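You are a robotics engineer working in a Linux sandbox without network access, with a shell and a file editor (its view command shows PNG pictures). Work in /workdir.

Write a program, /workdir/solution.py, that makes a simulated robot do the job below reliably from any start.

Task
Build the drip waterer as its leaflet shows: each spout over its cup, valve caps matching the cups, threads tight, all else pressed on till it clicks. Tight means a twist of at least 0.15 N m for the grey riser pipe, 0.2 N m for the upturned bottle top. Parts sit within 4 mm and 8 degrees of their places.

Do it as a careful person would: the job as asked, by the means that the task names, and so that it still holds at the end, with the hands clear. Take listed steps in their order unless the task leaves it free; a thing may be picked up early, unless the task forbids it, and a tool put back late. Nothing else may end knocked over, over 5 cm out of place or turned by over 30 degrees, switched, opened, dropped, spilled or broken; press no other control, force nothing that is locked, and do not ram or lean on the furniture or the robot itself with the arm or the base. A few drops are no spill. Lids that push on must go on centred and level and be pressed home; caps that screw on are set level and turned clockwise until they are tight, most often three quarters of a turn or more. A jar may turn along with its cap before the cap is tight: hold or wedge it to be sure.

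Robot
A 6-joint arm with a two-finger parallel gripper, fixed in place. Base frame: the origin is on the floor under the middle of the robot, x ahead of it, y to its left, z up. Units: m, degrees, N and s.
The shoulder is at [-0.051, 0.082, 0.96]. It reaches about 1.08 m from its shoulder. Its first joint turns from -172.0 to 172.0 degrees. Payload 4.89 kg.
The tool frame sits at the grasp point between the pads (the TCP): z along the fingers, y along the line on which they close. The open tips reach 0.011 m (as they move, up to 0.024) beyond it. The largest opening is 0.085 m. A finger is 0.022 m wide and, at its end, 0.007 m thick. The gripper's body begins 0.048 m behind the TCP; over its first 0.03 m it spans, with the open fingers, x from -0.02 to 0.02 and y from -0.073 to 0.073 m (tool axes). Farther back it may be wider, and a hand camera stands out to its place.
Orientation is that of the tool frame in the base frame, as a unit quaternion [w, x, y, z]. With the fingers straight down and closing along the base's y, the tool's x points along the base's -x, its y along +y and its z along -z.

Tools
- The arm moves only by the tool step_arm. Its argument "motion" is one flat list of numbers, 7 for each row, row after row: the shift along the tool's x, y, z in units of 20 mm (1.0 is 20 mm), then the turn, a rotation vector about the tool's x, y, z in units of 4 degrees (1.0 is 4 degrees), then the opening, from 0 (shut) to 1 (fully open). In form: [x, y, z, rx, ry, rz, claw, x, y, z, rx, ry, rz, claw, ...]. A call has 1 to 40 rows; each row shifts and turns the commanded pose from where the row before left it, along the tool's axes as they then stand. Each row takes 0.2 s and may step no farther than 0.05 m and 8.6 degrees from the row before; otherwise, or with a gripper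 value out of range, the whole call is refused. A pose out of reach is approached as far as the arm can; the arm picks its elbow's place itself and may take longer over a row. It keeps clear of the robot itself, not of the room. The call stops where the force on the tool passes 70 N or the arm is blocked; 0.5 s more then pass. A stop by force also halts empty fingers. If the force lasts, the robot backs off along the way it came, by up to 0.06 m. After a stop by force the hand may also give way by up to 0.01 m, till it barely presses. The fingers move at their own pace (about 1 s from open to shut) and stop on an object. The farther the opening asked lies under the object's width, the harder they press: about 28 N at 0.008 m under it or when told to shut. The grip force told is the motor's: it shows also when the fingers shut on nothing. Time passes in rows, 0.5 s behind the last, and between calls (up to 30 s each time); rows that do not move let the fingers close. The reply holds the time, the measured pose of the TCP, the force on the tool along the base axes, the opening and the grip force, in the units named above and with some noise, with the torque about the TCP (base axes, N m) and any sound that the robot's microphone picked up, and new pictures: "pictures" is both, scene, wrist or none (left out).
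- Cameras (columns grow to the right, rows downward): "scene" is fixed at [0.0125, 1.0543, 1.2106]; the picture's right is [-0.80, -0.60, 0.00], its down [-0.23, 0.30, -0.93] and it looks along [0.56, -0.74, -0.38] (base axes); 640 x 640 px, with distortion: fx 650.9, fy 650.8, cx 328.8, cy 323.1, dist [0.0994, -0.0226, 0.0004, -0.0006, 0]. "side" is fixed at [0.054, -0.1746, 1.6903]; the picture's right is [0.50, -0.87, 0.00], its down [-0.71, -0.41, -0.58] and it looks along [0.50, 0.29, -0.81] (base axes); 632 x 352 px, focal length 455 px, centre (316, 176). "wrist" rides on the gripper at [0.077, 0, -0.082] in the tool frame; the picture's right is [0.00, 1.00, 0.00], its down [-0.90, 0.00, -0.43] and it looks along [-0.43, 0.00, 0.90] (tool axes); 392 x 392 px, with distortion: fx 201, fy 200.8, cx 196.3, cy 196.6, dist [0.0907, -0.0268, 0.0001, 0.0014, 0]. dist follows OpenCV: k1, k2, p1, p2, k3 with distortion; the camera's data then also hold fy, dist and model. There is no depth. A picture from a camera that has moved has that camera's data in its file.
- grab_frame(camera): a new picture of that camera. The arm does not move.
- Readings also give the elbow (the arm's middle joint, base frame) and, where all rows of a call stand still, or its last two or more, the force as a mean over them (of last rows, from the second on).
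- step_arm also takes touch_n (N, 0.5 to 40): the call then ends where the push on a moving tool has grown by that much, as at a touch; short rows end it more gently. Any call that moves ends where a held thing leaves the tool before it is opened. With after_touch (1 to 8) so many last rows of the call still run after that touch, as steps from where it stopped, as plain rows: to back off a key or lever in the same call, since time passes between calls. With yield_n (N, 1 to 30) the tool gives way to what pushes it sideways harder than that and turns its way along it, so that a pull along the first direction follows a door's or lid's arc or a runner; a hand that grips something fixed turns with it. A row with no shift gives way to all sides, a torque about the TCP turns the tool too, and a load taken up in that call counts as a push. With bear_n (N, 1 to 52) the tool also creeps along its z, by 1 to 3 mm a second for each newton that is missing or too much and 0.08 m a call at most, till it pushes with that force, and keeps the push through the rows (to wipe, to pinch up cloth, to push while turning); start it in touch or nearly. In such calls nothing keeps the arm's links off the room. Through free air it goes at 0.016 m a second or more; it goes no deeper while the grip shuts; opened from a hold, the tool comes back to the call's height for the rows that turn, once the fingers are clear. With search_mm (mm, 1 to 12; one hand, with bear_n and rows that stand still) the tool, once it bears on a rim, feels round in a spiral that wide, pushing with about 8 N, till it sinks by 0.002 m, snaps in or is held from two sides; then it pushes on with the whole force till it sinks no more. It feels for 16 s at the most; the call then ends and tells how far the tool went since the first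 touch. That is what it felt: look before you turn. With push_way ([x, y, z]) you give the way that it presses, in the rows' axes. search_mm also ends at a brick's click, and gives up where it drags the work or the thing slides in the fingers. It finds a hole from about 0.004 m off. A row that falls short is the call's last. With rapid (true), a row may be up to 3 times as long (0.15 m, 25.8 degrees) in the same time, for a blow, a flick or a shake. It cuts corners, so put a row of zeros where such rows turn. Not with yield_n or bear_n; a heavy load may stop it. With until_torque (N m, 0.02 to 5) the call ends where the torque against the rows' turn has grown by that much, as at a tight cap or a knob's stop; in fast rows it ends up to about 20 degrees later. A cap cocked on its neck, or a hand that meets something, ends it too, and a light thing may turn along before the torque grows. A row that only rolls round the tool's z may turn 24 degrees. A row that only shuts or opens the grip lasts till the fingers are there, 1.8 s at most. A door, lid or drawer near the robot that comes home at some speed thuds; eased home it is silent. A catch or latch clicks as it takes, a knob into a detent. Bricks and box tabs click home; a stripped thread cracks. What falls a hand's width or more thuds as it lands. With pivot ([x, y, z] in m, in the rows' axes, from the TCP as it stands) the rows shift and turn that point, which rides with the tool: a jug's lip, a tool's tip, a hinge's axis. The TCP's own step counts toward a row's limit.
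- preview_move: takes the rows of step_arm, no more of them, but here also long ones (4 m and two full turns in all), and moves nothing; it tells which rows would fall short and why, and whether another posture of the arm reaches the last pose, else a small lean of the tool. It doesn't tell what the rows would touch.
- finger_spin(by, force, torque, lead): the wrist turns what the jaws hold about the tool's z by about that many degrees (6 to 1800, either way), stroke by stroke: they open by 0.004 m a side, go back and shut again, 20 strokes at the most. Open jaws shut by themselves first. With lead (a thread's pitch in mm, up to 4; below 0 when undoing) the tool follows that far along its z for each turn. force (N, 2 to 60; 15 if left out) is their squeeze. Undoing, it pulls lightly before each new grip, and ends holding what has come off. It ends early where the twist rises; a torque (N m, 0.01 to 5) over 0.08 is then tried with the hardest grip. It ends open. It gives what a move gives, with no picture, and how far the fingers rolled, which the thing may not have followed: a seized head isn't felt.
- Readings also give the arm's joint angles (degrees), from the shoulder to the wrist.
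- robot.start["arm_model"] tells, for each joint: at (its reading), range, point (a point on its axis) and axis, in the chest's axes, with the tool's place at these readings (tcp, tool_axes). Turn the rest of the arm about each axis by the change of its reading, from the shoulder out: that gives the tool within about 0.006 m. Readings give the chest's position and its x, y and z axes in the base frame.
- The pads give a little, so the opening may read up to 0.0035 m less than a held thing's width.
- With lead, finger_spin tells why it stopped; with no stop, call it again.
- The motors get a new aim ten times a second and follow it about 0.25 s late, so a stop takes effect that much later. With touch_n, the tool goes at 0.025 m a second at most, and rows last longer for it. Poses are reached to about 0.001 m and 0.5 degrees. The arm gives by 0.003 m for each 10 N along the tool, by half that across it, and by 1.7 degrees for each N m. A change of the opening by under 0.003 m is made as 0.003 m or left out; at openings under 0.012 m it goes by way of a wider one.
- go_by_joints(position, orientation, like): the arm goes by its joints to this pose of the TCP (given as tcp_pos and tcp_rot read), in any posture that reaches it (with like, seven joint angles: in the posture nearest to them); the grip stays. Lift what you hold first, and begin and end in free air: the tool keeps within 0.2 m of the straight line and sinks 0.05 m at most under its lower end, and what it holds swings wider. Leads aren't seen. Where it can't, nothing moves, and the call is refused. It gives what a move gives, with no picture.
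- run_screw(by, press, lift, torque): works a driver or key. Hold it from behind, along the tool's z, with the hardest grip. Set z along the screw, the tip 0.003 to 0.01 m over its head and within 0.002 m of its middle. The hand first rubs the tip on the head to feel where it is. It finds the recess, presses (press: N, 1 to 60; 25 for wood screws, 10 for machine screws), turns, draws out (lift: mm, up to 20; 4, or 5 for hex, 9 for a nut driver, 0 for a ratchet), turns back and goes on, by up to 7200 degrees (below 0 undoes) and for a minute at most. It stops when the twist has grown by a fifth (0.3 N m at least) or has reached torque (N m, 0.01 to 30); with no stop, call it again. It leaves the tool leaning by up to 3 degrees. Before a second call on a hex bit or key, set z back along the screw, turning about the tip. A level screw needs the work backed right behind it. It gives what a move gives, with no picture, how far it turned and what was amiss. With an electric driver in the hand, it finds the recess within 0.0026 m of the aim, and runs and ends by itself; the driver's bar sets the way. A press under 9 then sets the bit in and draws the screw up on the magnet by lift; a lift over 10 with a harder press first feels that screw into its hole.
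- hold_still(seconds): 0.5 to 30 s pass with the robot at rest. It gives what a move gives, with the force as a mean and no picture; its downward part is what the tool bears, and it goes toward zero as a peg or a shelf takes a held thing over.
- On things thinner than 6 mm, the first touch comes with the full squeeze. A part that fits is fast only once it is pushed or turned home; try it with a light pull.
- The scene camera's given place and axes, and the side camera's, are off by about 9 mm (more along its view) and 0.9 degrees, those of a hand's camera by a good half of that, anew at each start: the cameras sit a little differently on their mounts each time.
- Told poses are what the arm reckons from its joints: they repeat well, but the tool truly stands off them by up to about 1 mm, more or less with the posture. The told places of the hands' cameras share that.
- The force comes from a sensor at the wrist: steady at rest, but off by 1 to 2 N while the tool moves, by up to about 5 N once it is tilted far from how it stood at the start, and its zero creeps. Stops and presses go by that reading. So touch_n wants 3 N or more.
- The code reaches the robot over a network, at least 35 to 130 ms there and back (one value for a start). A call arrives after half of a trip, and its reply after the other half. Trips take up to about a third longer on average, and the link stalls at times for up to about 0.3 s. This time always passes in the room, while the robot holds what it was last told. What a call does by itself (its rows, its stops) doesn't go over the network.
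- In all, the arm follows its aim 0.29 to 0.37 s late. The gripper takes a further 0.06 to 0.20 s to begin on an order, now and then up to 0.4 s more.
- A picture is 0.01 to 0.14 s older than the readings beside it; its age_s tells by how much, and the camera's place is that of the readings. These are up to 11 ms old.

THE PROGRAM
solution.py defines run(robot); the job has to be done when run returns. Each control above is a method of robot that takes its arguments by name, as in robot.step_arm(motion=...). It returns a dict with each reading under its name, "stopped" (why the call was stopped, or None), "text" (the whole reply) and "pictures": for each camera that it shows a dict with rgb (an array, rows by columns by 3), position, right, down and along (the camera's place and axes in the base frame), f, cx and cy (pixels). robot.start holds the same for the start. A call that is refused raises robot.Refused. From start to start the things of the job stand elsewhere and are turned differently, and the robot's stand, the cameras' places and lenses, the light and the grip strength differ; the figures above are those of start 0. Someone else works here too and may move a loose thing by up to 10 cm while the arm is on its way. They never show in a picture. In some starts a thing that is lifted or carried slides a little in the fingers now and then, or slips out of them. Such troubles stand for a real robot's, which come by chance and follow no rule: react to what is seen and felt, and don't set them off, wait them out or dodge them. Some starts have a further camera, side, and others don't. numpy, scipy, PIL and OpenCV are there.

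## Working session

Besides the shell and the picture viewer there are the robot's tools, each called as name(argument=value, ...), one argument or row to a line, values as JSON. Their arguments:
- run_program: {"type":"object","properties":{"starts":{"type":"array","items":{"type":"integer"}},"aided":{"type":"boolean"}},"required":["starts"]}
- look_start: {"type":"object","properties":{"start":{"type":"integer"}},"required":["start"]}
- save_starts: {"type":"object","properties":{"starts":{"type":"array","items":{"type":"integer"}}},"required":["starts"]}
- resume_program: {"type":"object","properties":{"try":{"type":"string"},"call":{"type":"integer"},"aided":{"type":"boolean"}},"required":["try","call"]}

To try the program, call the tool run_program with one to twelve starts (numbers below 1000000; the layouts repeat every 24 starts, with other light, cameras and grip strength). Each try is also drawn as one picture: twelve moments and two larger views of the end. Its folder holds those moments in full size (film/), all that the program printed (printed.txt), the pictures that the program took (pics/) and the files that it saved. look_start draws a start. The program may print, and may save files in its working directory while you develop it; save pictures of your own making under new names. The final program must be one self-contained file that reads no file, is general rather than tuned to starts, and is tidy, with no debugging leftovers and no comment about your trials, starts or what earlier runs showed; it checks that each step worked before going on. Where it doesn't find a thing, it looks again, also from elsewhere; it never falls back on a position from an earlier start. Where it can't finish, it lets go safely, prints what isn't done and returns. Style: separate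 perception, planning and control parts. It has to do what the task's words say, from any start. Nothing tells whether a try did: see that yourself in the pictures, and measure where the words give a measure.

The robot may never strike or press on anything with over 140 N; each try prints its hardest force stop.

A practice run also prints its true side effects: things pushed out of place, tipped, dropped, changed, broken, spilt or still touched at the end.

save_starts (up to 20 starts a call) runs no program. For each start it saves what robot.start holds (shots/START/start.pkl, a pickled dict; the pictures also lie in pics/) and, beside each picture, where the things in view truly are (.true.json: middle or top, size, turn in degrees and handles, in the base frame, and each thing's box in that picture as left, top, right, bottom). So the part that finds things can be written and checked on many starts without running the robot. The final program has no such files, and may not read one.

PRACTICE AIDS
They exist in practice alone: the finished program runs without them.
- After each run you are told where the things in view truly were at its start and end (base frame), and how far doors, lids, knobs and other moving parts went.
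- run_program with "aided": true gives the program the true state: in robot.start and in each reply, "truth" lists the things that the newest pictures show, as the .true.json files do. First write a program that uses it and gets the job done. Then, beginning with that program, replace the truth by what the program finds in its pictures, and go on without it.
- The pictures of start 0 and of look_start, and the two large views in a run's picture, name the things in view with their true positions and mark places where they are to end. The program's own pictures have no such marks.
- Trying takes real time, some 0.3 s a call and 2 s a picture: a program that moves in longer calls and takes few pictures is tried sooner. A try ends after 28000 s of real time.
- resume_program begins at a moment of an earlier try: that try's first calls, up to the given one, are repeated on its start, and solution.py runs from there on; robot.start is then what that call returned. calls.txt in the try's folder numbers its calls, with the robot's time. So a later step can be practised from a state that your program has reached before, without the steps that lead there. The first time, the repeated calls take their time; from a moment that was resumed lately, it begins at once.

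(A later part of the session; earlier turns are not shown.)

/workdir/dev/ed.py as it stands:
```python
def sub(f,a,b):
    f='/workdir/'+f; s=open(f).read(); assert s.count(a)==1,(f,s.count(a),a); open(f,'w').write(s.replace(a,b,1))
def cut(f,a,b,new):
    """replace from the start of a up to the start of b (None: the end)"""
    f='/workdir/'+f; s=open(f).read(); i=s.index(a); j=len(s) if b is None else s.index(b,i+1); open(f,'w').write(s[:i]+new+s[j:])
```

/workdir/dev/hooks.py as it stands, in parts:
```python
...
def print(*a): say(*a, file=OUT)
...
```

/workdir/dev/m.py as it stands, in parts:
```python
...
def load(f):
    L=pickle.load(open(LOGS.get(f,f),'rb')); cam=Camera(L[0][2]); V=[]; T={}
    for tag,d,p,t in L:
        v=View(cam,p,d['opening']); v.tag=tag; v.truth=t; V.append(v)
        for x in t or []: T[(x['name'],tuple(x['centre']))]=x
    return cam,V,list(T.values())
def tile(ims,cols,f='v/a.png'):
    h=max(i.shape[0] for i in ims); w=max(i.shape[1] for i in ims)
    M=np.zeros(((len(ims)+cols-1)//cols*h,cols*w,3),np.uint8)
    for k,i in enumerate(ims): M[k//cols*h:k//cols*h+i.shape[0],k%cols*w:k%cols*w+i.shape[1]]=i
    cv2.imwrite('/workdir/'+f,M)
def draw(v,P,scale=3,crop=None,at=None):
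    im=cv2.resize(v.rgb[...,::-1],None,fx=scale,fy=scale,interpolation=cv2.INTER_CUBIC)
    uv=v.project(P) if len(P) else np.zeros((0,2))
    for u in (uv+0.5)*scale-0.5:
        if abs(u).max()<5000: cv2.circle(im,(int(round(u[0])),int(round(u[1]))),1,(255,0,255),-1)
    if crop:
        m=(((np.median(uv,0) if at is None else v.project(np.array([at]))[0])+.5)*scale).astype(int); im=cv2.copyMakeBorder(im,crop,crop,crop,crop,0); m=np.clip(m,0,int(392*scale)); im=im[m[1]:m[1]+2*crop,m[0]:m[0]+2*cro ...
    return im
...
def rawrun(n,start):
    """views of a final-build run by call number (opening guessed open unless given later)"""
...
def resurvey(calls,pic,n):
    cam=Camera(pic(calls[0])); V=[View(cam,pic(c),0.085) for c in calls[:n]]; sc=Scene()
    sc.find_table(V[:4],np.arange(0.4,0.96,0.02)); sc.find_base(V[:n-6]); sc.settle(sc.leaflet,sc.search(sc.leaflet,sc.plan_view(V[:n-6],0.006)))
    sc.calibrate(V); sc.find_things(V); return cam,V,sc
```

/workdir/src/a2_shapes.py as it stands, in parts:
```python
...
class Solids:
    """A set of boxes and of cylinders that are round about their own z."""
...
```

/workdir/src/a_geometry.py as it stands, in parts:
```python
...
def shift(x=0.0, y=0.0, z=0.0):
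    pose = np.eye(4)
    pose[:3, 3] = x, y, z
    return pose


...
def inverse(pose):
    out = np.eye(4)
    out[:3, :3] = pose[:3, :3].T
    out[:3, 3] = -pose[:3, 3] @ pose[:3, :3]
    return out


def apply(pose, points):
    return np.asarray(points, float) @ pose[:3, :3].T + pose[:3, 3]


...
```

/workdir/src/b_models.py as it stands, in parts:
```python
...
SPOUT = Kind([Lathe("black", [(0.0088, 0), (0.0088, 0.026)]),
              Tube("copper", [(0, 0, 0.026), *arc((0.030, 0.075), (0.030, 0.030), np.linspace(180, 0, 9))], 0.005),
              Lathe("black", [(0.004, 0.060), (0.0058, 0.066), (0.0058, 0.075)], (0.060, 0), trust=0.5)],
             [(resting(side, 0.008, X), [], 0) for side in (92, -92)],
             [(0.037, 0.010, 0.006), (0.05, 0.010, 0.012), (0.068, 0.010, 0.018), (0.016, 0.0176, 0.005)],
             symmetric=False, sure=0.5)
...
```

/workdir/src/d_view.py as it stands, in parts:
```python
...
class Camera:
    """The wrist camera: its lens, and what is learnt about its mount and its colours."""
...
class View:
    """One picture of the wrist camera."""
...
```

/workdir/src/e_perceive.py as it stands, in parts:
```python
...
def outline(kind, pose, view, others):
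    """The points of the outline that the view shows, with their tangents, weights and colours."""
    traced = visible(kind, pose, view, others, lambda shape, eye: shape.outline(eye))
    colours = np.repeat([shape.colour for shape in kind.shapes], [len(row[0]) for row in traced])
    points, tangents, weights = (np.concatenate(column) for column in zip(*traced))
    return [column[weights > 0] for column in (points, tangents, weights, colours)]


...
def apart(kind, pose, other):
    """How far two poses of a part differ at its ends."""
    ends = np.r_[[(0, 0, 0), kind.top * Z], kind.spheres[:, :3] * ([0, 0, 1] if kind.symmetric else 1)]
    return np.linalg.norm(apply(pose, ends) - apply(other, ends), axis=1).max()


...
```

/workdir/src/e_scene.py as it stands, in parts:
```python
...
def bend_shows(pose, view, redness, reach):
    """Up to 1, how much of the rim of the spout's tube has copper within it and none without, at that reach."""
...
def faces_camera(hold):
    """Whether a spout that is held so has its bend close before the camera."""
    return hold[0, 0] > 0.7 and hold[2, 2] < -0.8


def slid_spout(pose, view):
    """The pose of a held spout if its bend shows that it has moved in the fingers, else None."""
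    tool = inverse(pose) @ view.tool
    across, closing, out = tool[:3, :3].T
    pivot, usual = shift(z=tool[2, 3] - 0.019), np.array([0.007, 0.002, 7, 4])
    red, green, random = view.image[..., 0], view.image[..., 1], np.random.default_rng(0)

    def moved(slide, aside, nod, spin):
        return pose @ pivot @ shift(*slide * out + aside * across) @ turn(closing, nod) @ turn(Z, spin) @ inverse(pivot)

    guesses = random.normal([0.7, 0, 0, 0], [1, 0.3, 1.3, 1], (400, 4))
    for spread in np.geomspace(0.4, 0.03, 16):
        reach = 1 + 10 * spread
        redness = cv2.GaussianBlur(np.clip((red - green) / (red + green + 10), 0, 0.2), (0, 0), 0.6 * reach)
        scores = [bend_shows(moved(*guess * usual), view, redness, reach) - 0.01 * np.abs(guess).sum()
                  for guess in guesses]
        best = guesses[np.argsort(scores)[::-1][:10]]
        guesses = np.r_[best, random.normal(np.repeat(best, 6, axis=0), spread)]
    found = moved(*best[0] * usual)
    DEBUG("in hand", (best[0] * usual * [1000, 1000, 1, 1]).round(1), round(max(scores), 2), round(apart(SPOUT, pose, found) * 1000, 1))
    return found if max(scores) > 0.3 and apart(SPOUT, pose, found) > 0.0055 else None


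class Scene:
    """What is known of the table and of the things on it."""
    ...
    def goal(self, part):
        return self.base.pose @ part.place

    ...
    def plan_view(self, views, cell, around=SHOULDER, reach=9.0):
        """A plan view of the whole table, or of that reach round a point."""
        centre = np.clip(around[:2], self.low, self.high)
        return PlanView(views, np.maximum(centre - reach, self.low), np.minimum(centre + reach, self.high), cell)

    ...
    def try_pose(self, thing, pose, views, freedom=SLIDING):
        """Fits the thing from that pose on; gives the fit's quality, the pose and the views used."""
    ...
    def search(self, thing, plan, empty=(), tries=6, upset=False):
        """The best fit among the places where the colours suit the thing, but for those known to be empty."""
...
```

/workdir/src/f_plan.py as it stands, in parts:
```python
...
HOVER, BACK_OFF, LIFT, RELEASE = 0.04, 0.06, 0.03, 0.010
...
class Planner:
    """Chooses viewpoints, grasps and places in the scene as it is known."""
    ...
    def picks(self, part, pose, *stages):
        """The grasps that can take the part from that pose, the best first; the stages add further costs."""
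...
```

```bash
cd /workdir; cat > dev/y1.py <<'E'
exec(open('/workdir/dev/m.py').read())
import os
calls,pic=rawrun(54,249)
if os.path.exists('/tmp/s249.pkl'):
    corr,tab,poses=pickle.load(open('/tmp/s249.pkl','rb')); cam=Camera(pic(calls[0])); cam.correction=corr
    sc=Scene(); sc.level,sc.low,sc.high=tab
    for t,p in zip(sc.things,poses): t.pose=p
else:
    cam,V,sc=resurvey(calls,pic,sum(c<=62 for c in calls))
    pickle.dump((cam.correction,(sc.level,sc.low,sc.high),[t.pose for t in sc.things]),open('/tmp/s249.pkl','wb'))
for p in sc.parts[:10]: p.pose=sc.goal(p); p.fixed=True
VERB=True
sp=sc.parts[10]
vs=[View(cam,pic(c),0.026) for c in (443,446,449,452)]
for q in sc.parts[10:12]:
    r=sc.try_pose(q,q.pose,vs); print(q.name,r[0],r[1][:3,3]); q.pose=r[1]
v0=vs[-1]; grasp=v0.tool@shift(z=BACK_OFF)
sp=min(sc.parts[10:12],key=lambda q:np.hypot(*(q.pose-grasp)[:2,3]))
hold=inverse(grasp)@sp.pose; print(hold, faces_camera(hold))
v=View(cam,pic(459),0.009)
pose=v.tool@hold; print('pose rel goal',inverse(sc.goal(sc.parts[10]))@pose)
f=slid_spout(pose,v)
ims=[draw(v,np.zeros((0,3)),2),draw(v,apply(pose,outline(SPOUT,pose,v,Solids())[0]),2)]
if f is not None:
    print(inverse(pose)@f); ims.append(draw(v,apply(f,outline(SPOUT,f,v,Solids())[0]),2))
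ims=[i[100:700,150:650] for i in ims]
tile(ims,3)
E
python dev/y1.py
```

```text
blue cup's spout 0.7025417894942214 [ 0.6921 -0.1957  0.7315]
white cup's spout 0.6187234870468327 [ 0.6323 -0.1955  0.7315]
[[ 0.9451  0.2524  0.2078 -0.0071]
 [ 0.2579 -0.9662  0.0008  0.0002]
 [ 0.2009  0.0528 -0.9782  0.0529]
 [ 0.      0.      0.      1.    ]] True
pose rel goal [[ 1.     -0.      0.0036  0.0007]
 [-0.      1.      0.0019 -0.    ]
 [-0.0036 -0.0019  1.      0.0292]
 [ 0.      0.      0.      1.    ]]
    in hand [12.6  1.  -8.  14.3] 0.25 27.8
```

View /workdir/v/a.png

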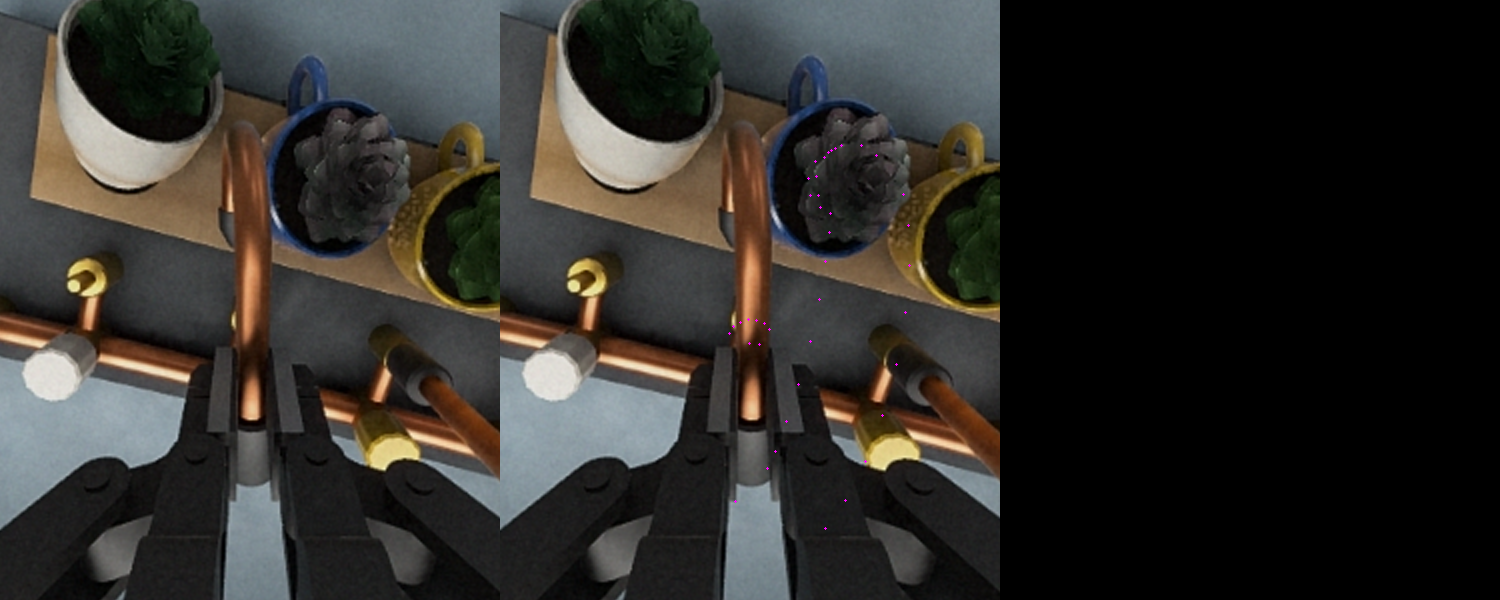

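```bash
cd /workdir; ls runs/*/log.pkl | sed 's/_start.*//' | uniq -c | tail -30; nproc; cat src/g_control.py; sed -n 1,187p src/d_view.py | grep -n "def \|class "
```

```text
      1 runs/004
      8 runs/005
      1 runs/006
      1 runs/007
      1 runs/008
      1 runs/009
      1 runs/012
      1 runs/014
      2 runs/016
     12 runs/017
      1 runs/018
      4 runs/020
     12 runs/021
      4 runs/022
     10 runs/023
     12 runs/027
     12 runs/028
     12 runs/029
     12 runs/030
     12 runs/031
     12 runs/041
      1 runs/045
      1 runs/046
      1 runs/049
      1 runs/050
2


# ======================================================================================
# Control
# ======================================================================================

LONGEST_ROW = (0.048, 8.4)


class Trouble(Exception):
    """A step did not work as planned; the job looks again and tries anew."""


class Arm:
    """The robot's controls in terms of poses. It tracks the commanded pose, to which rows are relative."""

    def __init__(self, robot):
        self.robot, self.reading = robot, robot.start
        self.offsets = []
        self.note_offset(robot.start["pictures"]["wrist"])
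        self.aim, self.asked, self.sounds = self.pose, MAX_OPENING, []

    def note_offset(self, picture):
        """The told place of the camera gives the tool's place more finely than its own reading."""
        tool = told_pose(picture) @ inverse(CAMERA_MOUNT)
        self.offsets.append(tool[:3, 3] - self.reading["tcp_pos"])

    @property
    def pose(self):
        w, x, y, z = self.reading["tcp_rot"]
        pose = shift(*(self.reading["tcp_pos"] + np.median(self.offsets, axis=0)))
        pose[:3, :3] = Rotation.from_quat([x, y, z, w]).as_matrix()
        return pose

    @property
    def opening(self):
        return float(np.clip(self.reading["opening"], 0, MAX_OPENING))

    @property
    def clicked(self):
        """Whether a click was heard since the sounds were cleared, and nothing came off after it."""
        return [sound for sound in self.sounds if sound in ("snap", "pop")][-1:] == ["snap"]

    def rows(self, poses):
        steps = [inverse(a) @ b for a, b in zip([self.aim, *poses], poses)]
        return [float(v) for step in steps
                for v in (*step[:3, 3] / 0.02, *rotation_vector(step) / 4, self.asked / MAX_OPENING)]

    def send(self, poses, **options):
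        """One call of at most 40 rows; tells whether it ran to its end."""
        try:
            self.reading = self.robot.step_arm(motion=self.rows(poses), **options)
        except self.robot.Refused as refusal:
            raise Trouble(f"the move was refused ({refusal})") from refusal
        text = self.reading["text"]
        self.sounds += [sound for line in text.splitlines() if line.startswith("heard")
                        for sound in ("snap", "pop", "thud", "crack") if sound in line]
        finished = not self.reading["stopped"] and "out of reach" not in text
        if not finished or "bear_n" in options:
            self.aim = self.pose
        else:
            self.aim = poses[-1] if options else blend(poses[-1], self.pose, 0.25)
        return finished

    def follow(self, poses, **options):
        poses = [pose for a, b in zip([self.aim, *poses], poses)
                 for pose in (line(a, b) if np.greater(gap(a, b), LONGEST_ROW).any() else [b])]
        return all(self.send(poses[i:i + 40], **options) for i in range(0, len(poses), 40))

    def reaches(self, poses):
        """Asks the robot whether it can follow the poses without meeting itself."""
        sparse = poses[::-max(2, -(-len(poses) // 40))][::-1]
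        try:
            return "fall short" not in self.robot.preview_move(motion=self.rows(sparse))["text"]
        except self.robot.Refused:
            return True

    def grip(self, opening):
        self.asked = float(np.clip(opening, 0, MAX_OPENING))
        self.send([self.aim])
        return self.opening

    def photograph(self):
        picture = self.robot.grab_frame(camera="wrist")["pictures"]["wrist"]
        self.note_offset(picture)
        return picture
33:def told_pose(picture):
40:def sample(image, pixels, interpolation=cv2.INTER_LINEAR):
48:class Camera:
51:    def __init__(self, picture):
59:    def pixels(self, points):
70:    def inside(self, pixels, border=4):
74:    def past_hand(self, opening_mm):
83:class View:
86:    def __init__(self, camera, picture, opening):
95:    def table_pixels(self, tint):
98:    def note_table_tint(self):
108:    def gains(self):
119:    def image(self):
123:    def slender(self):
130:    def pose(self):
134:    def eye(self):
137:    def project(self, points):
140:    def likeness(self, colour, pixels):
155:    def across(self, points, tangents):
161:    def borders(self, points, tangents, reach, colours):
175:    def edges(self, points, tangents, reach):
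```

```bash
cd /workdir; grep -h "in hand" runs/*/debug.txt | awk '{print $(NF-1)}' | sort -n | uniq -c | tr '\n' ';'; grep "in hand" runs/*/debug.txt | awk '$NF>5.5 || $(NF-1)<0.4' | cut -c1-150 | tail -40
```

```text
     18 hand;     80 tilt;     90 yaw;      1 0.2;      1 0.25;      1 0.38;      1 0.39;      1 0.44;      1 0.46;      6 0.48;      4 0.49;     13 0.5;      7 0.51;      9 0.52;      8 0.53;     14 0.54;     13 0.55;     11 0.56;     13 0.57;     12 0.58;      8 0.59;      7 0.6;     13 0.61;      6 0.62;      4 0.63;     13 0.64;      2 0.65;      5 0.66;      4 0.67;      2 0.68;      5 0.69;runs/021_start10/debug.txt:  689s #441 in hand 0.38 ERR [-0.3  0.4 -0.2] tilt 93/93
runs/021_start5/debug.txt:  714s #431 in hand 0.66 ERR [ 0.7 -0.6 -0.8] tilt 93/93
runs/029_start122/debug.txt:  1632s #807 in hand [ 3.3  0.4 -2.5 -0.5] 0.48 6.4
runs/029_start122/debug.txt:  1956s #959 in hand [-0.3 -0.1 -5.5  0.7] 0.57 7.2
runs/029_start125/debug.txt:  575s #342 in hand [ 4.2 -0.3 -3.3 -0.2] 0.57 8.2
runs/029_start129/debug.txt:  2698s #1230 in hand [-20.7   0.4  -0.3  -0.6] 0.54 20.8
runs/029_start129/debug.txt:  2781s #1280 in hand [-21.4  -1.4  -1.7   4.4] 0.5 21.7
runs/029_start130/debug.txt:  748s #454 in hand [ 22.9  -0.1 -34.6   6.7] 0.25 68.2
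runs/029_start133/debug.txt:  994s #526 in hand [ -1.1  -0.2 -11.1  -2. ] 0.5 13.9
runs/029_start141/debug.txt:  738s #431 in hand [ 3.6  0.6 -4.8 -0.7] 0.54 9.3
runs/029_start141/debug.txt:  1677s #876 in hand [  5.1  -0.5 -20.2 -15.3] 0.2 33.0
runs/030_start121/debug.txt:  916s #501 in hand [-2.1  1.7 -1.   7.6] 0.61 8.5
runs/030_start122/debug.txt:  807s #470 in hand [  1.8   0.4 -20.2   1.9] 0.58 29.0
runs/030_start133/debug.txt:  592s #361 in hand [ 3.1  0.1 -4.  -0.7] 0.58 7.6
runs/030_start141/debug.txt:  917s #532 in hand [17.4 -0.3 -0.5  1.2] 0.56 18.1
runs/030_start143/debug.txt:  826s #467 in hand [-4.7  0.4 -2.4 -0.7] 0.56 5.8
runs/031_start129/debug.txt:  586s #340 in hand [ 2.3  0.9 -3.2 -0.1] 0.66 6.6
runs/031_start148/debug.txt:  593s #363 in hand [ 1.3  0.3 -3.4  1.7] 0.62 6.3
runs/031_start148/debug.txt:  661s #400 in hand [10.8  0.5 -2.   2.2] 0.54 13.5
runs/031_start155/debug.txt:  1003s #589 in hand [ 3.5  1.  -2.3  0.1] 0.5 6.7
runs/031_start155/debug.txt:  1070s #624 in hand [ 1.9  1.7 -3.  -0.5] 0.48 6.5
runs/031_start156/debug.txt:  687s #392 in hand [ 7.4  1.9 -9.7  2.8] 0.55 20.1
runs/041_start1039/debug.txt:  600s #362 in hand [ 2.5  1.3 -2.   0.3] 0.52 5.6
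runs/041_start1116/debug.txt:  622s #363 in hand [ 1.3  1.   0.9 -0.9] 0.38 2.1
runs/041_start1116/debug.txt:  675s #389 in hand [ 2.6  1.3  1.5 -1. ] 0.39 3.6
```

```bash
cd /workdir; cat > dev/y2.py <<'E'
exec(open('/workdir/dev/m.py').read())
import os
if not os.path.exists('/tmp/held.pkl'):
    C=[]
    for f in sorted(glob.glob('/workdir/runs/0[234][0189]_start*/log.pkl')):
        L=pickle.load(open(f,'rb'))
        for e in L:
            if isinstance(e,dict) and e.get('held') and e['held'].endswith('spout') and faces_camera(e['hold']) and 'set_down' in e['by']:
                C.append((f.split('/')[-2]+'#%d'%e['call'],e['picture'],e['opening'],e['correction'],e['hold']))
    calls,pic=rawrun(54,249); corr=pickle.load(open('/tmp/s249.pkl','rb'))[0]
    hold=np.array([[0.9451,0.2524,0.2078,-0.0071],[0.2579,-0.9662,0.0008,0.0002],[0.2009,0.0528,-0.9782,0.0529],[0,0,0,1]])
    hold[:3,:3]=Rotation.from_matrix(hold[:3,:3]).as_matrix()
    C.append(('054_start249#459',pic(459),0.009,corr,hold))
    pickle.dump(C,open('/tmp/held.pkl','wb'))
C=pickle.load(open('/tmp/held.pkl','rb')); print(len(C))
def DEBUG(*a): STATE['last']=a
def view(c):
    cam=Camera(c[1]); cam.correction=c[3]; return View(cam,c[1],c[2])
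if __name__=='__main__':
    ims=[]
    for c in C:
        if sys.argv[1:]==['all'] or c[0] in ('029_start130#454','029_start141#876','054_start249#459','030_start122#470','029_start129#1230'):
            v=view(c); pose=v.tool@c[4]; t=time.time()
            try: f=slid_spout(pose,v)
            except Exception as e: f=None; print(e)
            print(c[0],*STATE['last'][1:],'%.1fs'%(time.time()-t),flush=True)
            if len(ims)<12:
                ims.append(draw(v,apply(f if f is not None else pose,outline(SPOUT,f if f is not None else pose,v,Solids())[0]),2)[100:700,220:580])
    tile(ims,5)
E
python dev/y2.py
```

```text
298
029_start129#1230 [-20.7   0.4  -0.3  -0.6] 0.54 20.8 0.8s
029_start130#454 [ 22.9  -0.1 -34.6   6.7] 0.25 68.2 0.9s
029_start141#876 [  5.1  -0.5 -20.2 -15.3] 0.2 33.0 0.8s
030_start122#470 [  1.8   0.4 -20.2   1.9] 0.58 29.0 0.8s
054_start249#459 [12.6  1.  -8.1 14.3] 0.25 27.9 0.8s
```

View /workdir/v/a.png

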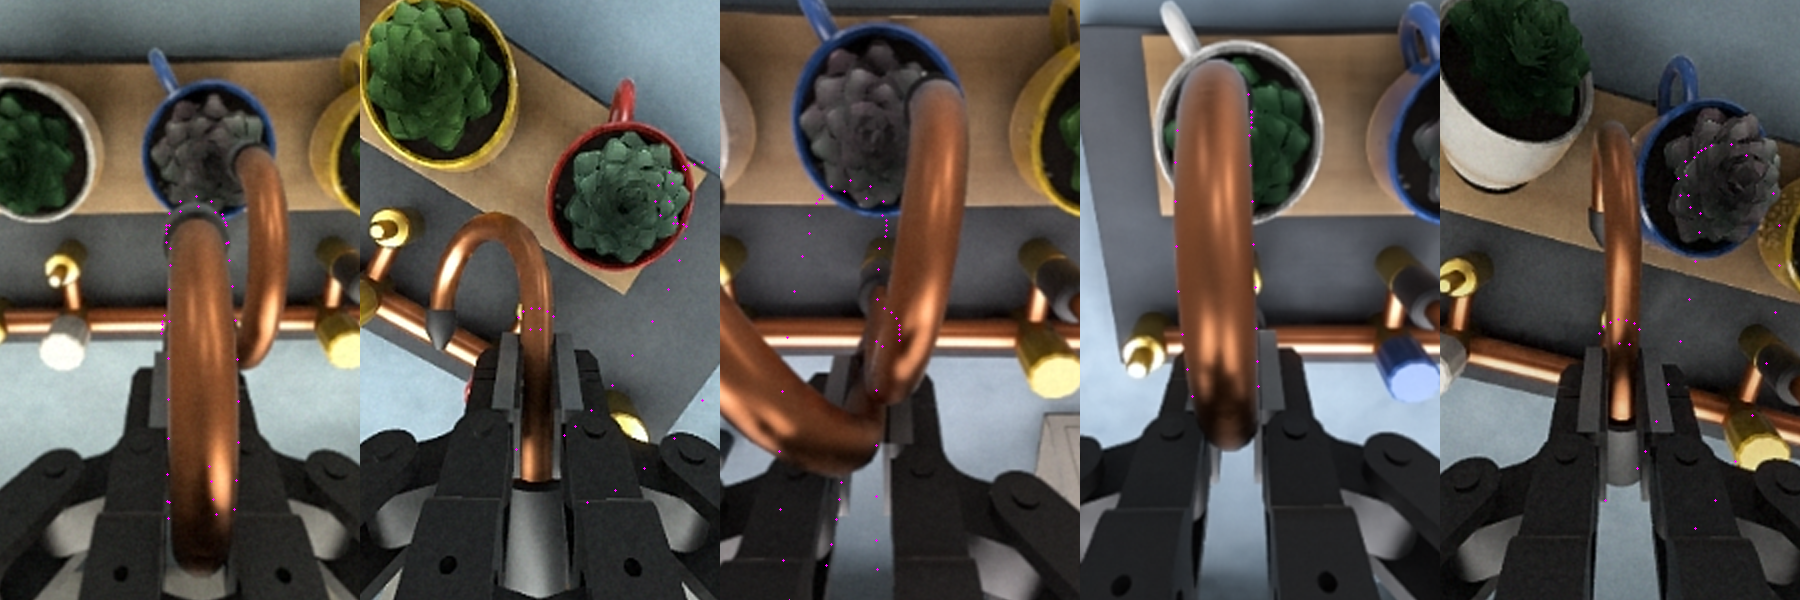

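```bash
cd /workdir; cp -r src /tmp/src_bak9; python - <<'E'
exec(open('dev/ed.py').read())
sub('src/e_scene.py','''    guesses = random.normal([0.7, 0, 0, 0], [1, 0.3, 1.3, 1], (400, 4))
    for spread in np.geomspace(0.4, 0.03, 16):
        reach = 1 + 10 * spread
        redness = cv2.GaussianBlur(np.clip((red - green) / (red + green + 10), 0, 0.2), (0, 0), 0.6 * reach)
        scores = [bend_shows(moved(*guess * usual), view, redness, reach) - 0.01 * np.abs(guess).sum()
                  for guess in guesses]
        best = guesses[np.argsort(scores)[::-1][:10]]
        guesses = np.r_[best, random.normal(np.repeat(best, 6, axis=0), spread)]
    found = moved(*best[0] * usual)
    DEBUG("in hand", (best[0] * usual * [1000, 1000, 1, 1]).round(1), round(max(scores), 2), round(apart(SPOUT, pose, found) * 1000, 1))
    return found if max(scores) > 0.3 and apart(SPOUT, pose, found) > 0.0055 else None
''','''    def best_move(mean, usual, count):
        guesses = random.normal(0, 1, (count, 4))
        for spread in np.geomspace(0.4, 0.03, 16):
            reach = 1 + 10 * spread
            redness = cv2.GaussianBlur(np.clip((red - green) / (red + green + 10), 0, 0.2), (0, 0), 0.6 * reach)
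            scores = [bend_shows(moved(*mean + guess * usual), view, redness, reach) - 0.01 * np.abs(guess).sum()
                      for guess in guesses]
            best = guesses[np.argsort(scores)[::-1][:10]]
            guesses = np.r_[best, random.normal(np.repeat(best, 6, axis=0), spread)]
        DEBUG("in hand", ((mean + best[0] * usual) * [1000, 1000, 1, 1]).round(1), round(max(scores), 2))
        return max(scores), moved(*mean + best[0] * usual)

    score, found = best_move([0.005, 0, 0, 0], [0.007, 0.002, 7, 4], 400)
    if score < 0.4:
        score, found = max((score, found), best_move([0.005, 0, -80, 0], [0.007, 0.003, 45, 40], 3000), key=first)
    return found if score > 0.3 and apart(SPOUT, pose, found) > 0.0055 else None
''')
sub('src/e_scene.py','''    pivot, usual = shift(z=tool[2, 3] - 0.019), np.array([0.007, 0.002, 7, 4])
''','''    pivot = shift(z=tool[2, 3] - 0.019)
''')
E
python dev/y2.py
```

```text
298
029_start129#1230 [-20.9   0.6  -0.3  -0.5] 0.53 0.9s
029_start130#454 [  -1.    -1.9 -147.    24.4] 0.46 3.7s
029_start141#876 [  4.6  -1.7 -21.2 -15.3] 0.25 3.4s
030_start122#470 [  1.8   0.2 -20.3   1.9] 0.57 0.8s
054_start249#459 [  -4.7    0.4 -113.4    9.9] 0.57 3.5s
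```

View /workdir/v/a.png

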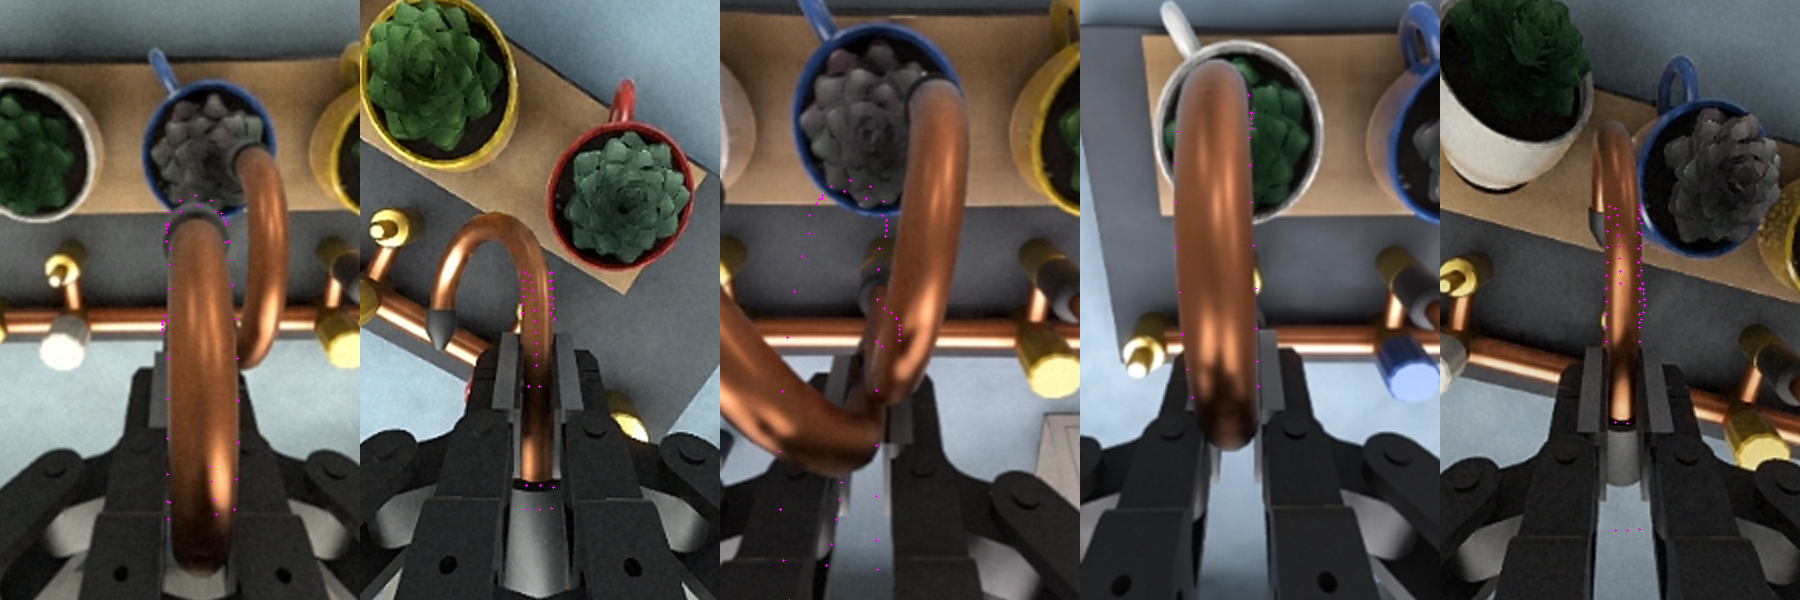

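```bash
cd /workdir; cat > dev/y3.py <<'E'
import re,glob,collections,numpy as np
D=collections.defaultdict(list)
for f in sorted(glob.glob('/workdir/runs/0[34][01]_start*/debug.txt')+glob.glob('/workdir/runs/029_start*/debug.txt')):
    L=open(f).read().splitlines(); cur=None; stop=False
    for i,l in enumerate(L):
        if '=====' in l: cur=l.split('===== ')[1]; stop=False
        if 'stopover' in l: stop=True
        m=re.search(r'lowered \[(.*?)\] \[(.*?)\]',l)
        if m:
            z=float(m.group(1).split()[2]); fz=float(m.group(2).split(',')[2])
            k=re.sub(r"(red|yellow|blue|white) ",'',cur)+(' stopover' if stop else '')
            nxt=[x for x in L[i+1:i+25] if not x.startswith(' ') or '=====' in x][:1]
            D[k].append((z,fz,f.split('/')[-2],l.split()[1],nxt[0][-45:] if nxt else '')); stop=False
for k,v in D.items():
    z=np.array([x[0] for x in v]); print(k,len(v),np.percentile(z,[0,1,5,25,50,75,95]).round(1))
    if 'stopover' not in k or 'spout' in k:
        for x in v:
            if x[0]<-1.8: print('    ',x)
E
python dev/y3.py
```

```text
cup 340 [-2.6 -0.6 -0.3  0.4  1.   7.  12.4]
     (-2.6, -0.2, '029_start108', '#208', '  381s #210 ===== red cup')
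cup stopover 5 [-0.4 -0.4 -0.4 -0.2  0.3  0.6  0.8]
valve cap 190 [-1.   0.1  0.5  1.1  1.5  1.9  2.3]
cup's spout stopover 10 [ 1.4  1.4  1.5  2.   8.  13.6 14.5]
cup's spout 458 [-4.2 -1.6  0.   1.3 11.1 13.8 18.6]
     (-2.2, 4.8, '029_start122', '#814', "ue cup's spout: it does not stand on its stem")
     (-1.9, 2.6, '029_start122', '#829', "ue cup's spout: it does not stand on its stem")
     (-2.9, 0.3, '029_start127', '#817', "  1691s #819 ===== blue cup's spout")
     (-4.1, -0.1, '029_start129', '#1332', "  2881s #1334 ===== blue cup's spout")
     (-4.2, -0.7, '029_start130', '#456', "ed cup's spout: it does not stand on its stem")
drain cap 154 [-1.   0.2  0.8  1.9 12.1 12.4 12.8]
riser pipe 327 [-0.2  0.1  6.  10.9 11.1 11.5 16.7]
strainer 51 [-0.3 -0.3 -0.2  0.2  0.5  1.  23.6]
bottle top 91 [ 9.   9.2  9.6  9.8 12.6 28.8 29.6]
lid 42 [0.  0.  0.2 0.5 0.8 1.2 1.7]
riser pipe stopover 13 [-0.8 -0.8 -0.8 -0.5 -0.3  0.5  1.2]
strainer stopover 2 [-1.7 -1.7 -1.5 -1.  -0.2  0.6  1.2]
drain cap stopover 12 [0.  0.  0.  0.1 0.4 0.4 0.8]
valve cap stopover 2 [1.2 1.2 1.3 1.5 1.8 2.1 2.3]
bottle top stopover 5 [-0.4 -0.4 -0.4 -0.2  0.3  0.4  2.2]
```

```bash
cd /workdir; cat > dev/y4.py <<'E'
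exec(open('/workdir/dev/m.py').read())
calls,pic=rawrun(54,249)
corr,tab,poses=pickle.load(open('/tmp/s249.pkl','rb')); cam=Camera(pic(calls[0])); cam.correction=corr
sc=Scene(); sc.level,sc.low,sc.high=tab
for t,p in zip(sc.things,poses): t.pose=p
for p in sc.parts[:10]: p.pose=sc.goal(p); p.fixed=True
sp=sc.parts[10]; sp.pose=None
vs=[View(cam,pic(c),0.02) for c in (472,475,478,481,484,487)]
import os
if os.path.exists('/tmp/sp249.pkl'): sp.pose=pickle.load(open('/tmp/sp249.pkl','rb'))
else:
    r=sc.search(sp,sc.plan_view(vs,0.003,sc.goal(sp)[:3,3],0.15),upset=True); print(r[0]); sp.pose=r[1]; pickle.dump(sp.pose,open('/tmp/sp249.pkl','wb'))
print(inverse(sc.base.pose)@sp.pose)
tile([draw(v,apply(sp.pose,outline(SPOUT,sp.pose,v,Solids())[0]),3,200) for v in vs],3)
pl=Planner(sc)
for o in [None]+sc.parts[:10]:
    t=time.time(); r=next(Planner(sc,o).picks(sp,sp.pose),None); print(o and o.name,r and (round(r[0],2),r[1].key),'%.1f'%(time.time()-t))
E
python dev/y4.py; cat src/a2_shapes.py | sed -n '/class Thing/,$p'; grep -n "def hand_spheres" -A32 src/c_arm.py
```

```text
0.5535918928868871
[[ 0.6329 -0.0204  0.774   0.0105]
 [ 0.7716  0.099  -0.6283  0.0301]
 [-0.0638  0.9949  0.0784  0.0271]
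 [ 0.      0.      0.      1.    ]]
None None 8.7
red cup None 7.7
yellow cup None 7.1
blue cup (np.float64(3.65), (0.068, 0, 0.008, 70, 0.0045)) 6.5
white cup None 7.3
red valve cap None 7.8
yellow valve cap None 7.9
blue valve cap (np.float64(9.95), (0.016, 0, 0.004, -70, 0.0045)) 8.0
white valve cap None 8.2
red cup's spout None 7.0
yellow cup's spout (np.float64(6.31), (0.016, 0, 0.004, 110, 0.0045)) 7.1
93:def hand_spheres(opening_mm):
94-    """The gripper with its camera and bracket, in the tool frame."""
95-    extras = [(0.083, 0, -0.094, 0.027), (0.056, 0, -0.11, 0.016), (0, 0, -0.165, 0.046), (0, 0, -0.2, 0.046),
96-              *((-0.044, y, z, 0.019) for y in (-0.01, 0.01) for z in (-0.082, -0.102))]
97-    return np.r_[hand_solids(opening_mm).spheres(), extras]
98-
99-
100-def arm_spheres(q):
101-    """The wrist, the forearm and the elbow."""
102-    elbow, wrist, centre, normal, tool = arm_frames(q)
103-    bend = wrist + WRIST_SIDE * normal
104-    chains = [(elbow, wrist, 9, 0.055), (elbow, elbow + 0.14 * normal, 3, 0.075), (wrist, bend, 4, 0.055),
105-              (bend - 0.15 * (centre - bend), centre, 3, 0.055), (centre, centre - 0.02 * tool[:3, 2], 2, 0.055)]
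106-    return np.concatenate([np.c_[np.linspace(a, b, n), np.full(n, r)] for a, b, n, r in chains])
```

View /workdir/v/a.png

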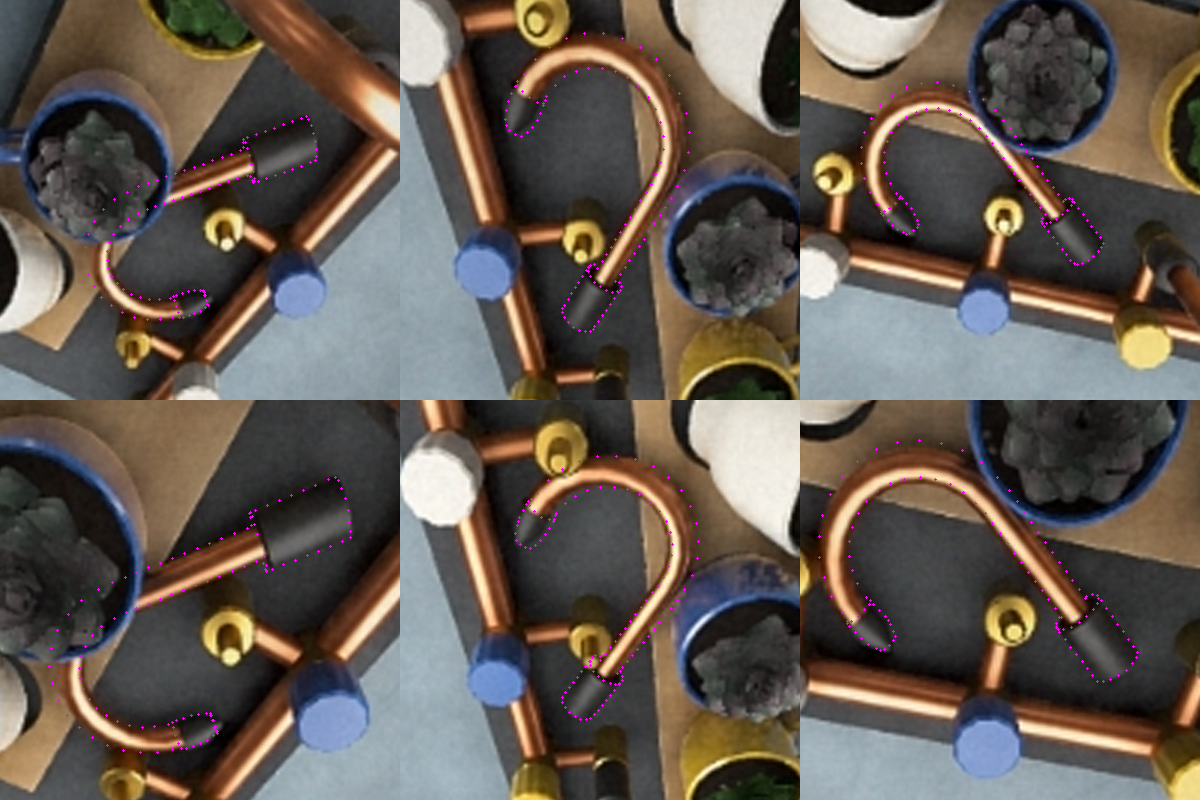

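```bash
cd /workdir; grep -n "class Thing" -A32 src/*.py | cut -d- -f3- | cut -c1-130; sed -n 60,92p src/c_arm.py; cat dev/x_cup.py
```

```text
src/e_perceive.py:3:class Thing:
    """A part or a piece of furniture, with its pose and how well the pictures bore that out.

    beneath: the part that it goes on. after: the part that has to be in before it.
    clicked: it was heard to click home, or screwed tight. fixed: it is in its place for good.
    failures: how often its handling went wrong. in_vain: how often it did since the part was last in the hand.
    missed: the tool's poses at which the fingers failed to take it.
    """

    def __init__(self, name, kind, place=None, joint=None):
        self.name, self.kind, self.place, self.joint = name, kind, place, joint
        self.pose, self.quality, self.beneath, self.after = None, 0.0, None, None
        self.clicked = self.fixed = False
        self.failures, self.in_vain, self.missed = 0, 0, []

    def trade_with(self, twin):
        """Swaps what is known of two like parts; each keeps its name and its place in the waterer."""
        for field in ("pose", "quality", "failures", "in_vain", "missed"):
            vars(self)[field], vars(twin)[field] = vars(twin)[field], vars(self)[field]

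    @property
    def upset(self):
        """Whether it may have fallen over."""
        return self.failures > 0

    @property
    def solids(self):
        return self.kind.solids.moved(self.pose)

    @property
    def centre(self):
        return apply(self.pose, self.kind.centre)

def fingertip_edges():
    """Points and tangents of the edges that the camera sees of the tips of the fully open fingers."""
    corners = np.array([(9.1, 50.7, 0.2), (9.1, 50.7, 10.2), (9.1, 42.3, 10.2), (-10.2, 42.3, 10.2),
                        (-10.2, 42.3, -14.8)]) / 1000
    edges = [(a * [1, side, 1], b * [1, side, 1]) for side in (-1, 1) for a, b in zip(corners, corners[1:])]
    return (np.concatenate([np.linspace(a, b, 7)[1:-1] for a, b in edges]),
            np.repeat([unit(b - a) for a, b in edges], 5, axis=0))


def link(start, end, width, thickness):
    """A flat link of a finger between two (y, z) points of the tool frame."""
    (y0, z0), (y1, z1) = start, end
    pose = shift(0, (y0 + y1) / 2, (z0 + z1) / 2) @ turn(X, -np.degrees(np.arctan2(y1 - y0, z1 - z0)))
    return Solids([pose], [[width / 2, thickness / 2, (np.hypot(y1 - y0, z1 - z0) + thickness) / 2]], [False])


@functools.lru_cache(maxsize=None)
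def hand_solids(opening_mm):
    """The gripper without its camera, in the tool frame."""
    inner, tip = opening_mm / 2000, tip_reach(opening_mm / 1000)
    knuckle = np.array([inner + 0.0075, tip - 0.0445])
    joint = knuckle + [0.018, -0.0065]
    swing = np.arctan2(0.037, 0.044) - np.arctan2(knuckle[0] - 0.0132, knuckle[1] + 0.0775) - 0.119
    crank = np.array([0.0306 + 0.0317 * np.cos(swing), -0.0835 + 0.0317 * np.sin(swing)])
    finger = Solids.join([cuboid((-PAD_WIDTH / 2, PAD_WIDTH / 2), (inner, inner + 0.0075), (tip - 0.0375, tip)),
                          link(knuckle + [0.001, 0.020], joint, 0.016, 0.012),
                          link(knuckle, (0.0132, -0.0775), 0.039, 0.013),
                          link(joint, crank, 0.027, 0.013), link(crank, (0.0306, -0.0835), 0.027, 0.013)])
    return Solids.join([finger, finger.moved(turn(Z, 180)), cuboid((-0.02, 0.02), (-0.04, 0.04), (-0.1, -0.056)),
                        rod(-0.16 * Z, -0.08 * Z, 0.04)])


@functools.lru_cache(maxsize=None)


def only_cup(self):
    self.attempt("survey", self.scout.survey)
    part = self.scene.parts[1]; self.scene.parts[0].fixed = True; self.scene.parts[0].pose = self.scene.goal(self.scene.parts[0])
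    part.failures = 1
    self.attempt(part.name, functools.partial(self.install, part), part)
Job.run = only_cup
MAXPICS = 130
```

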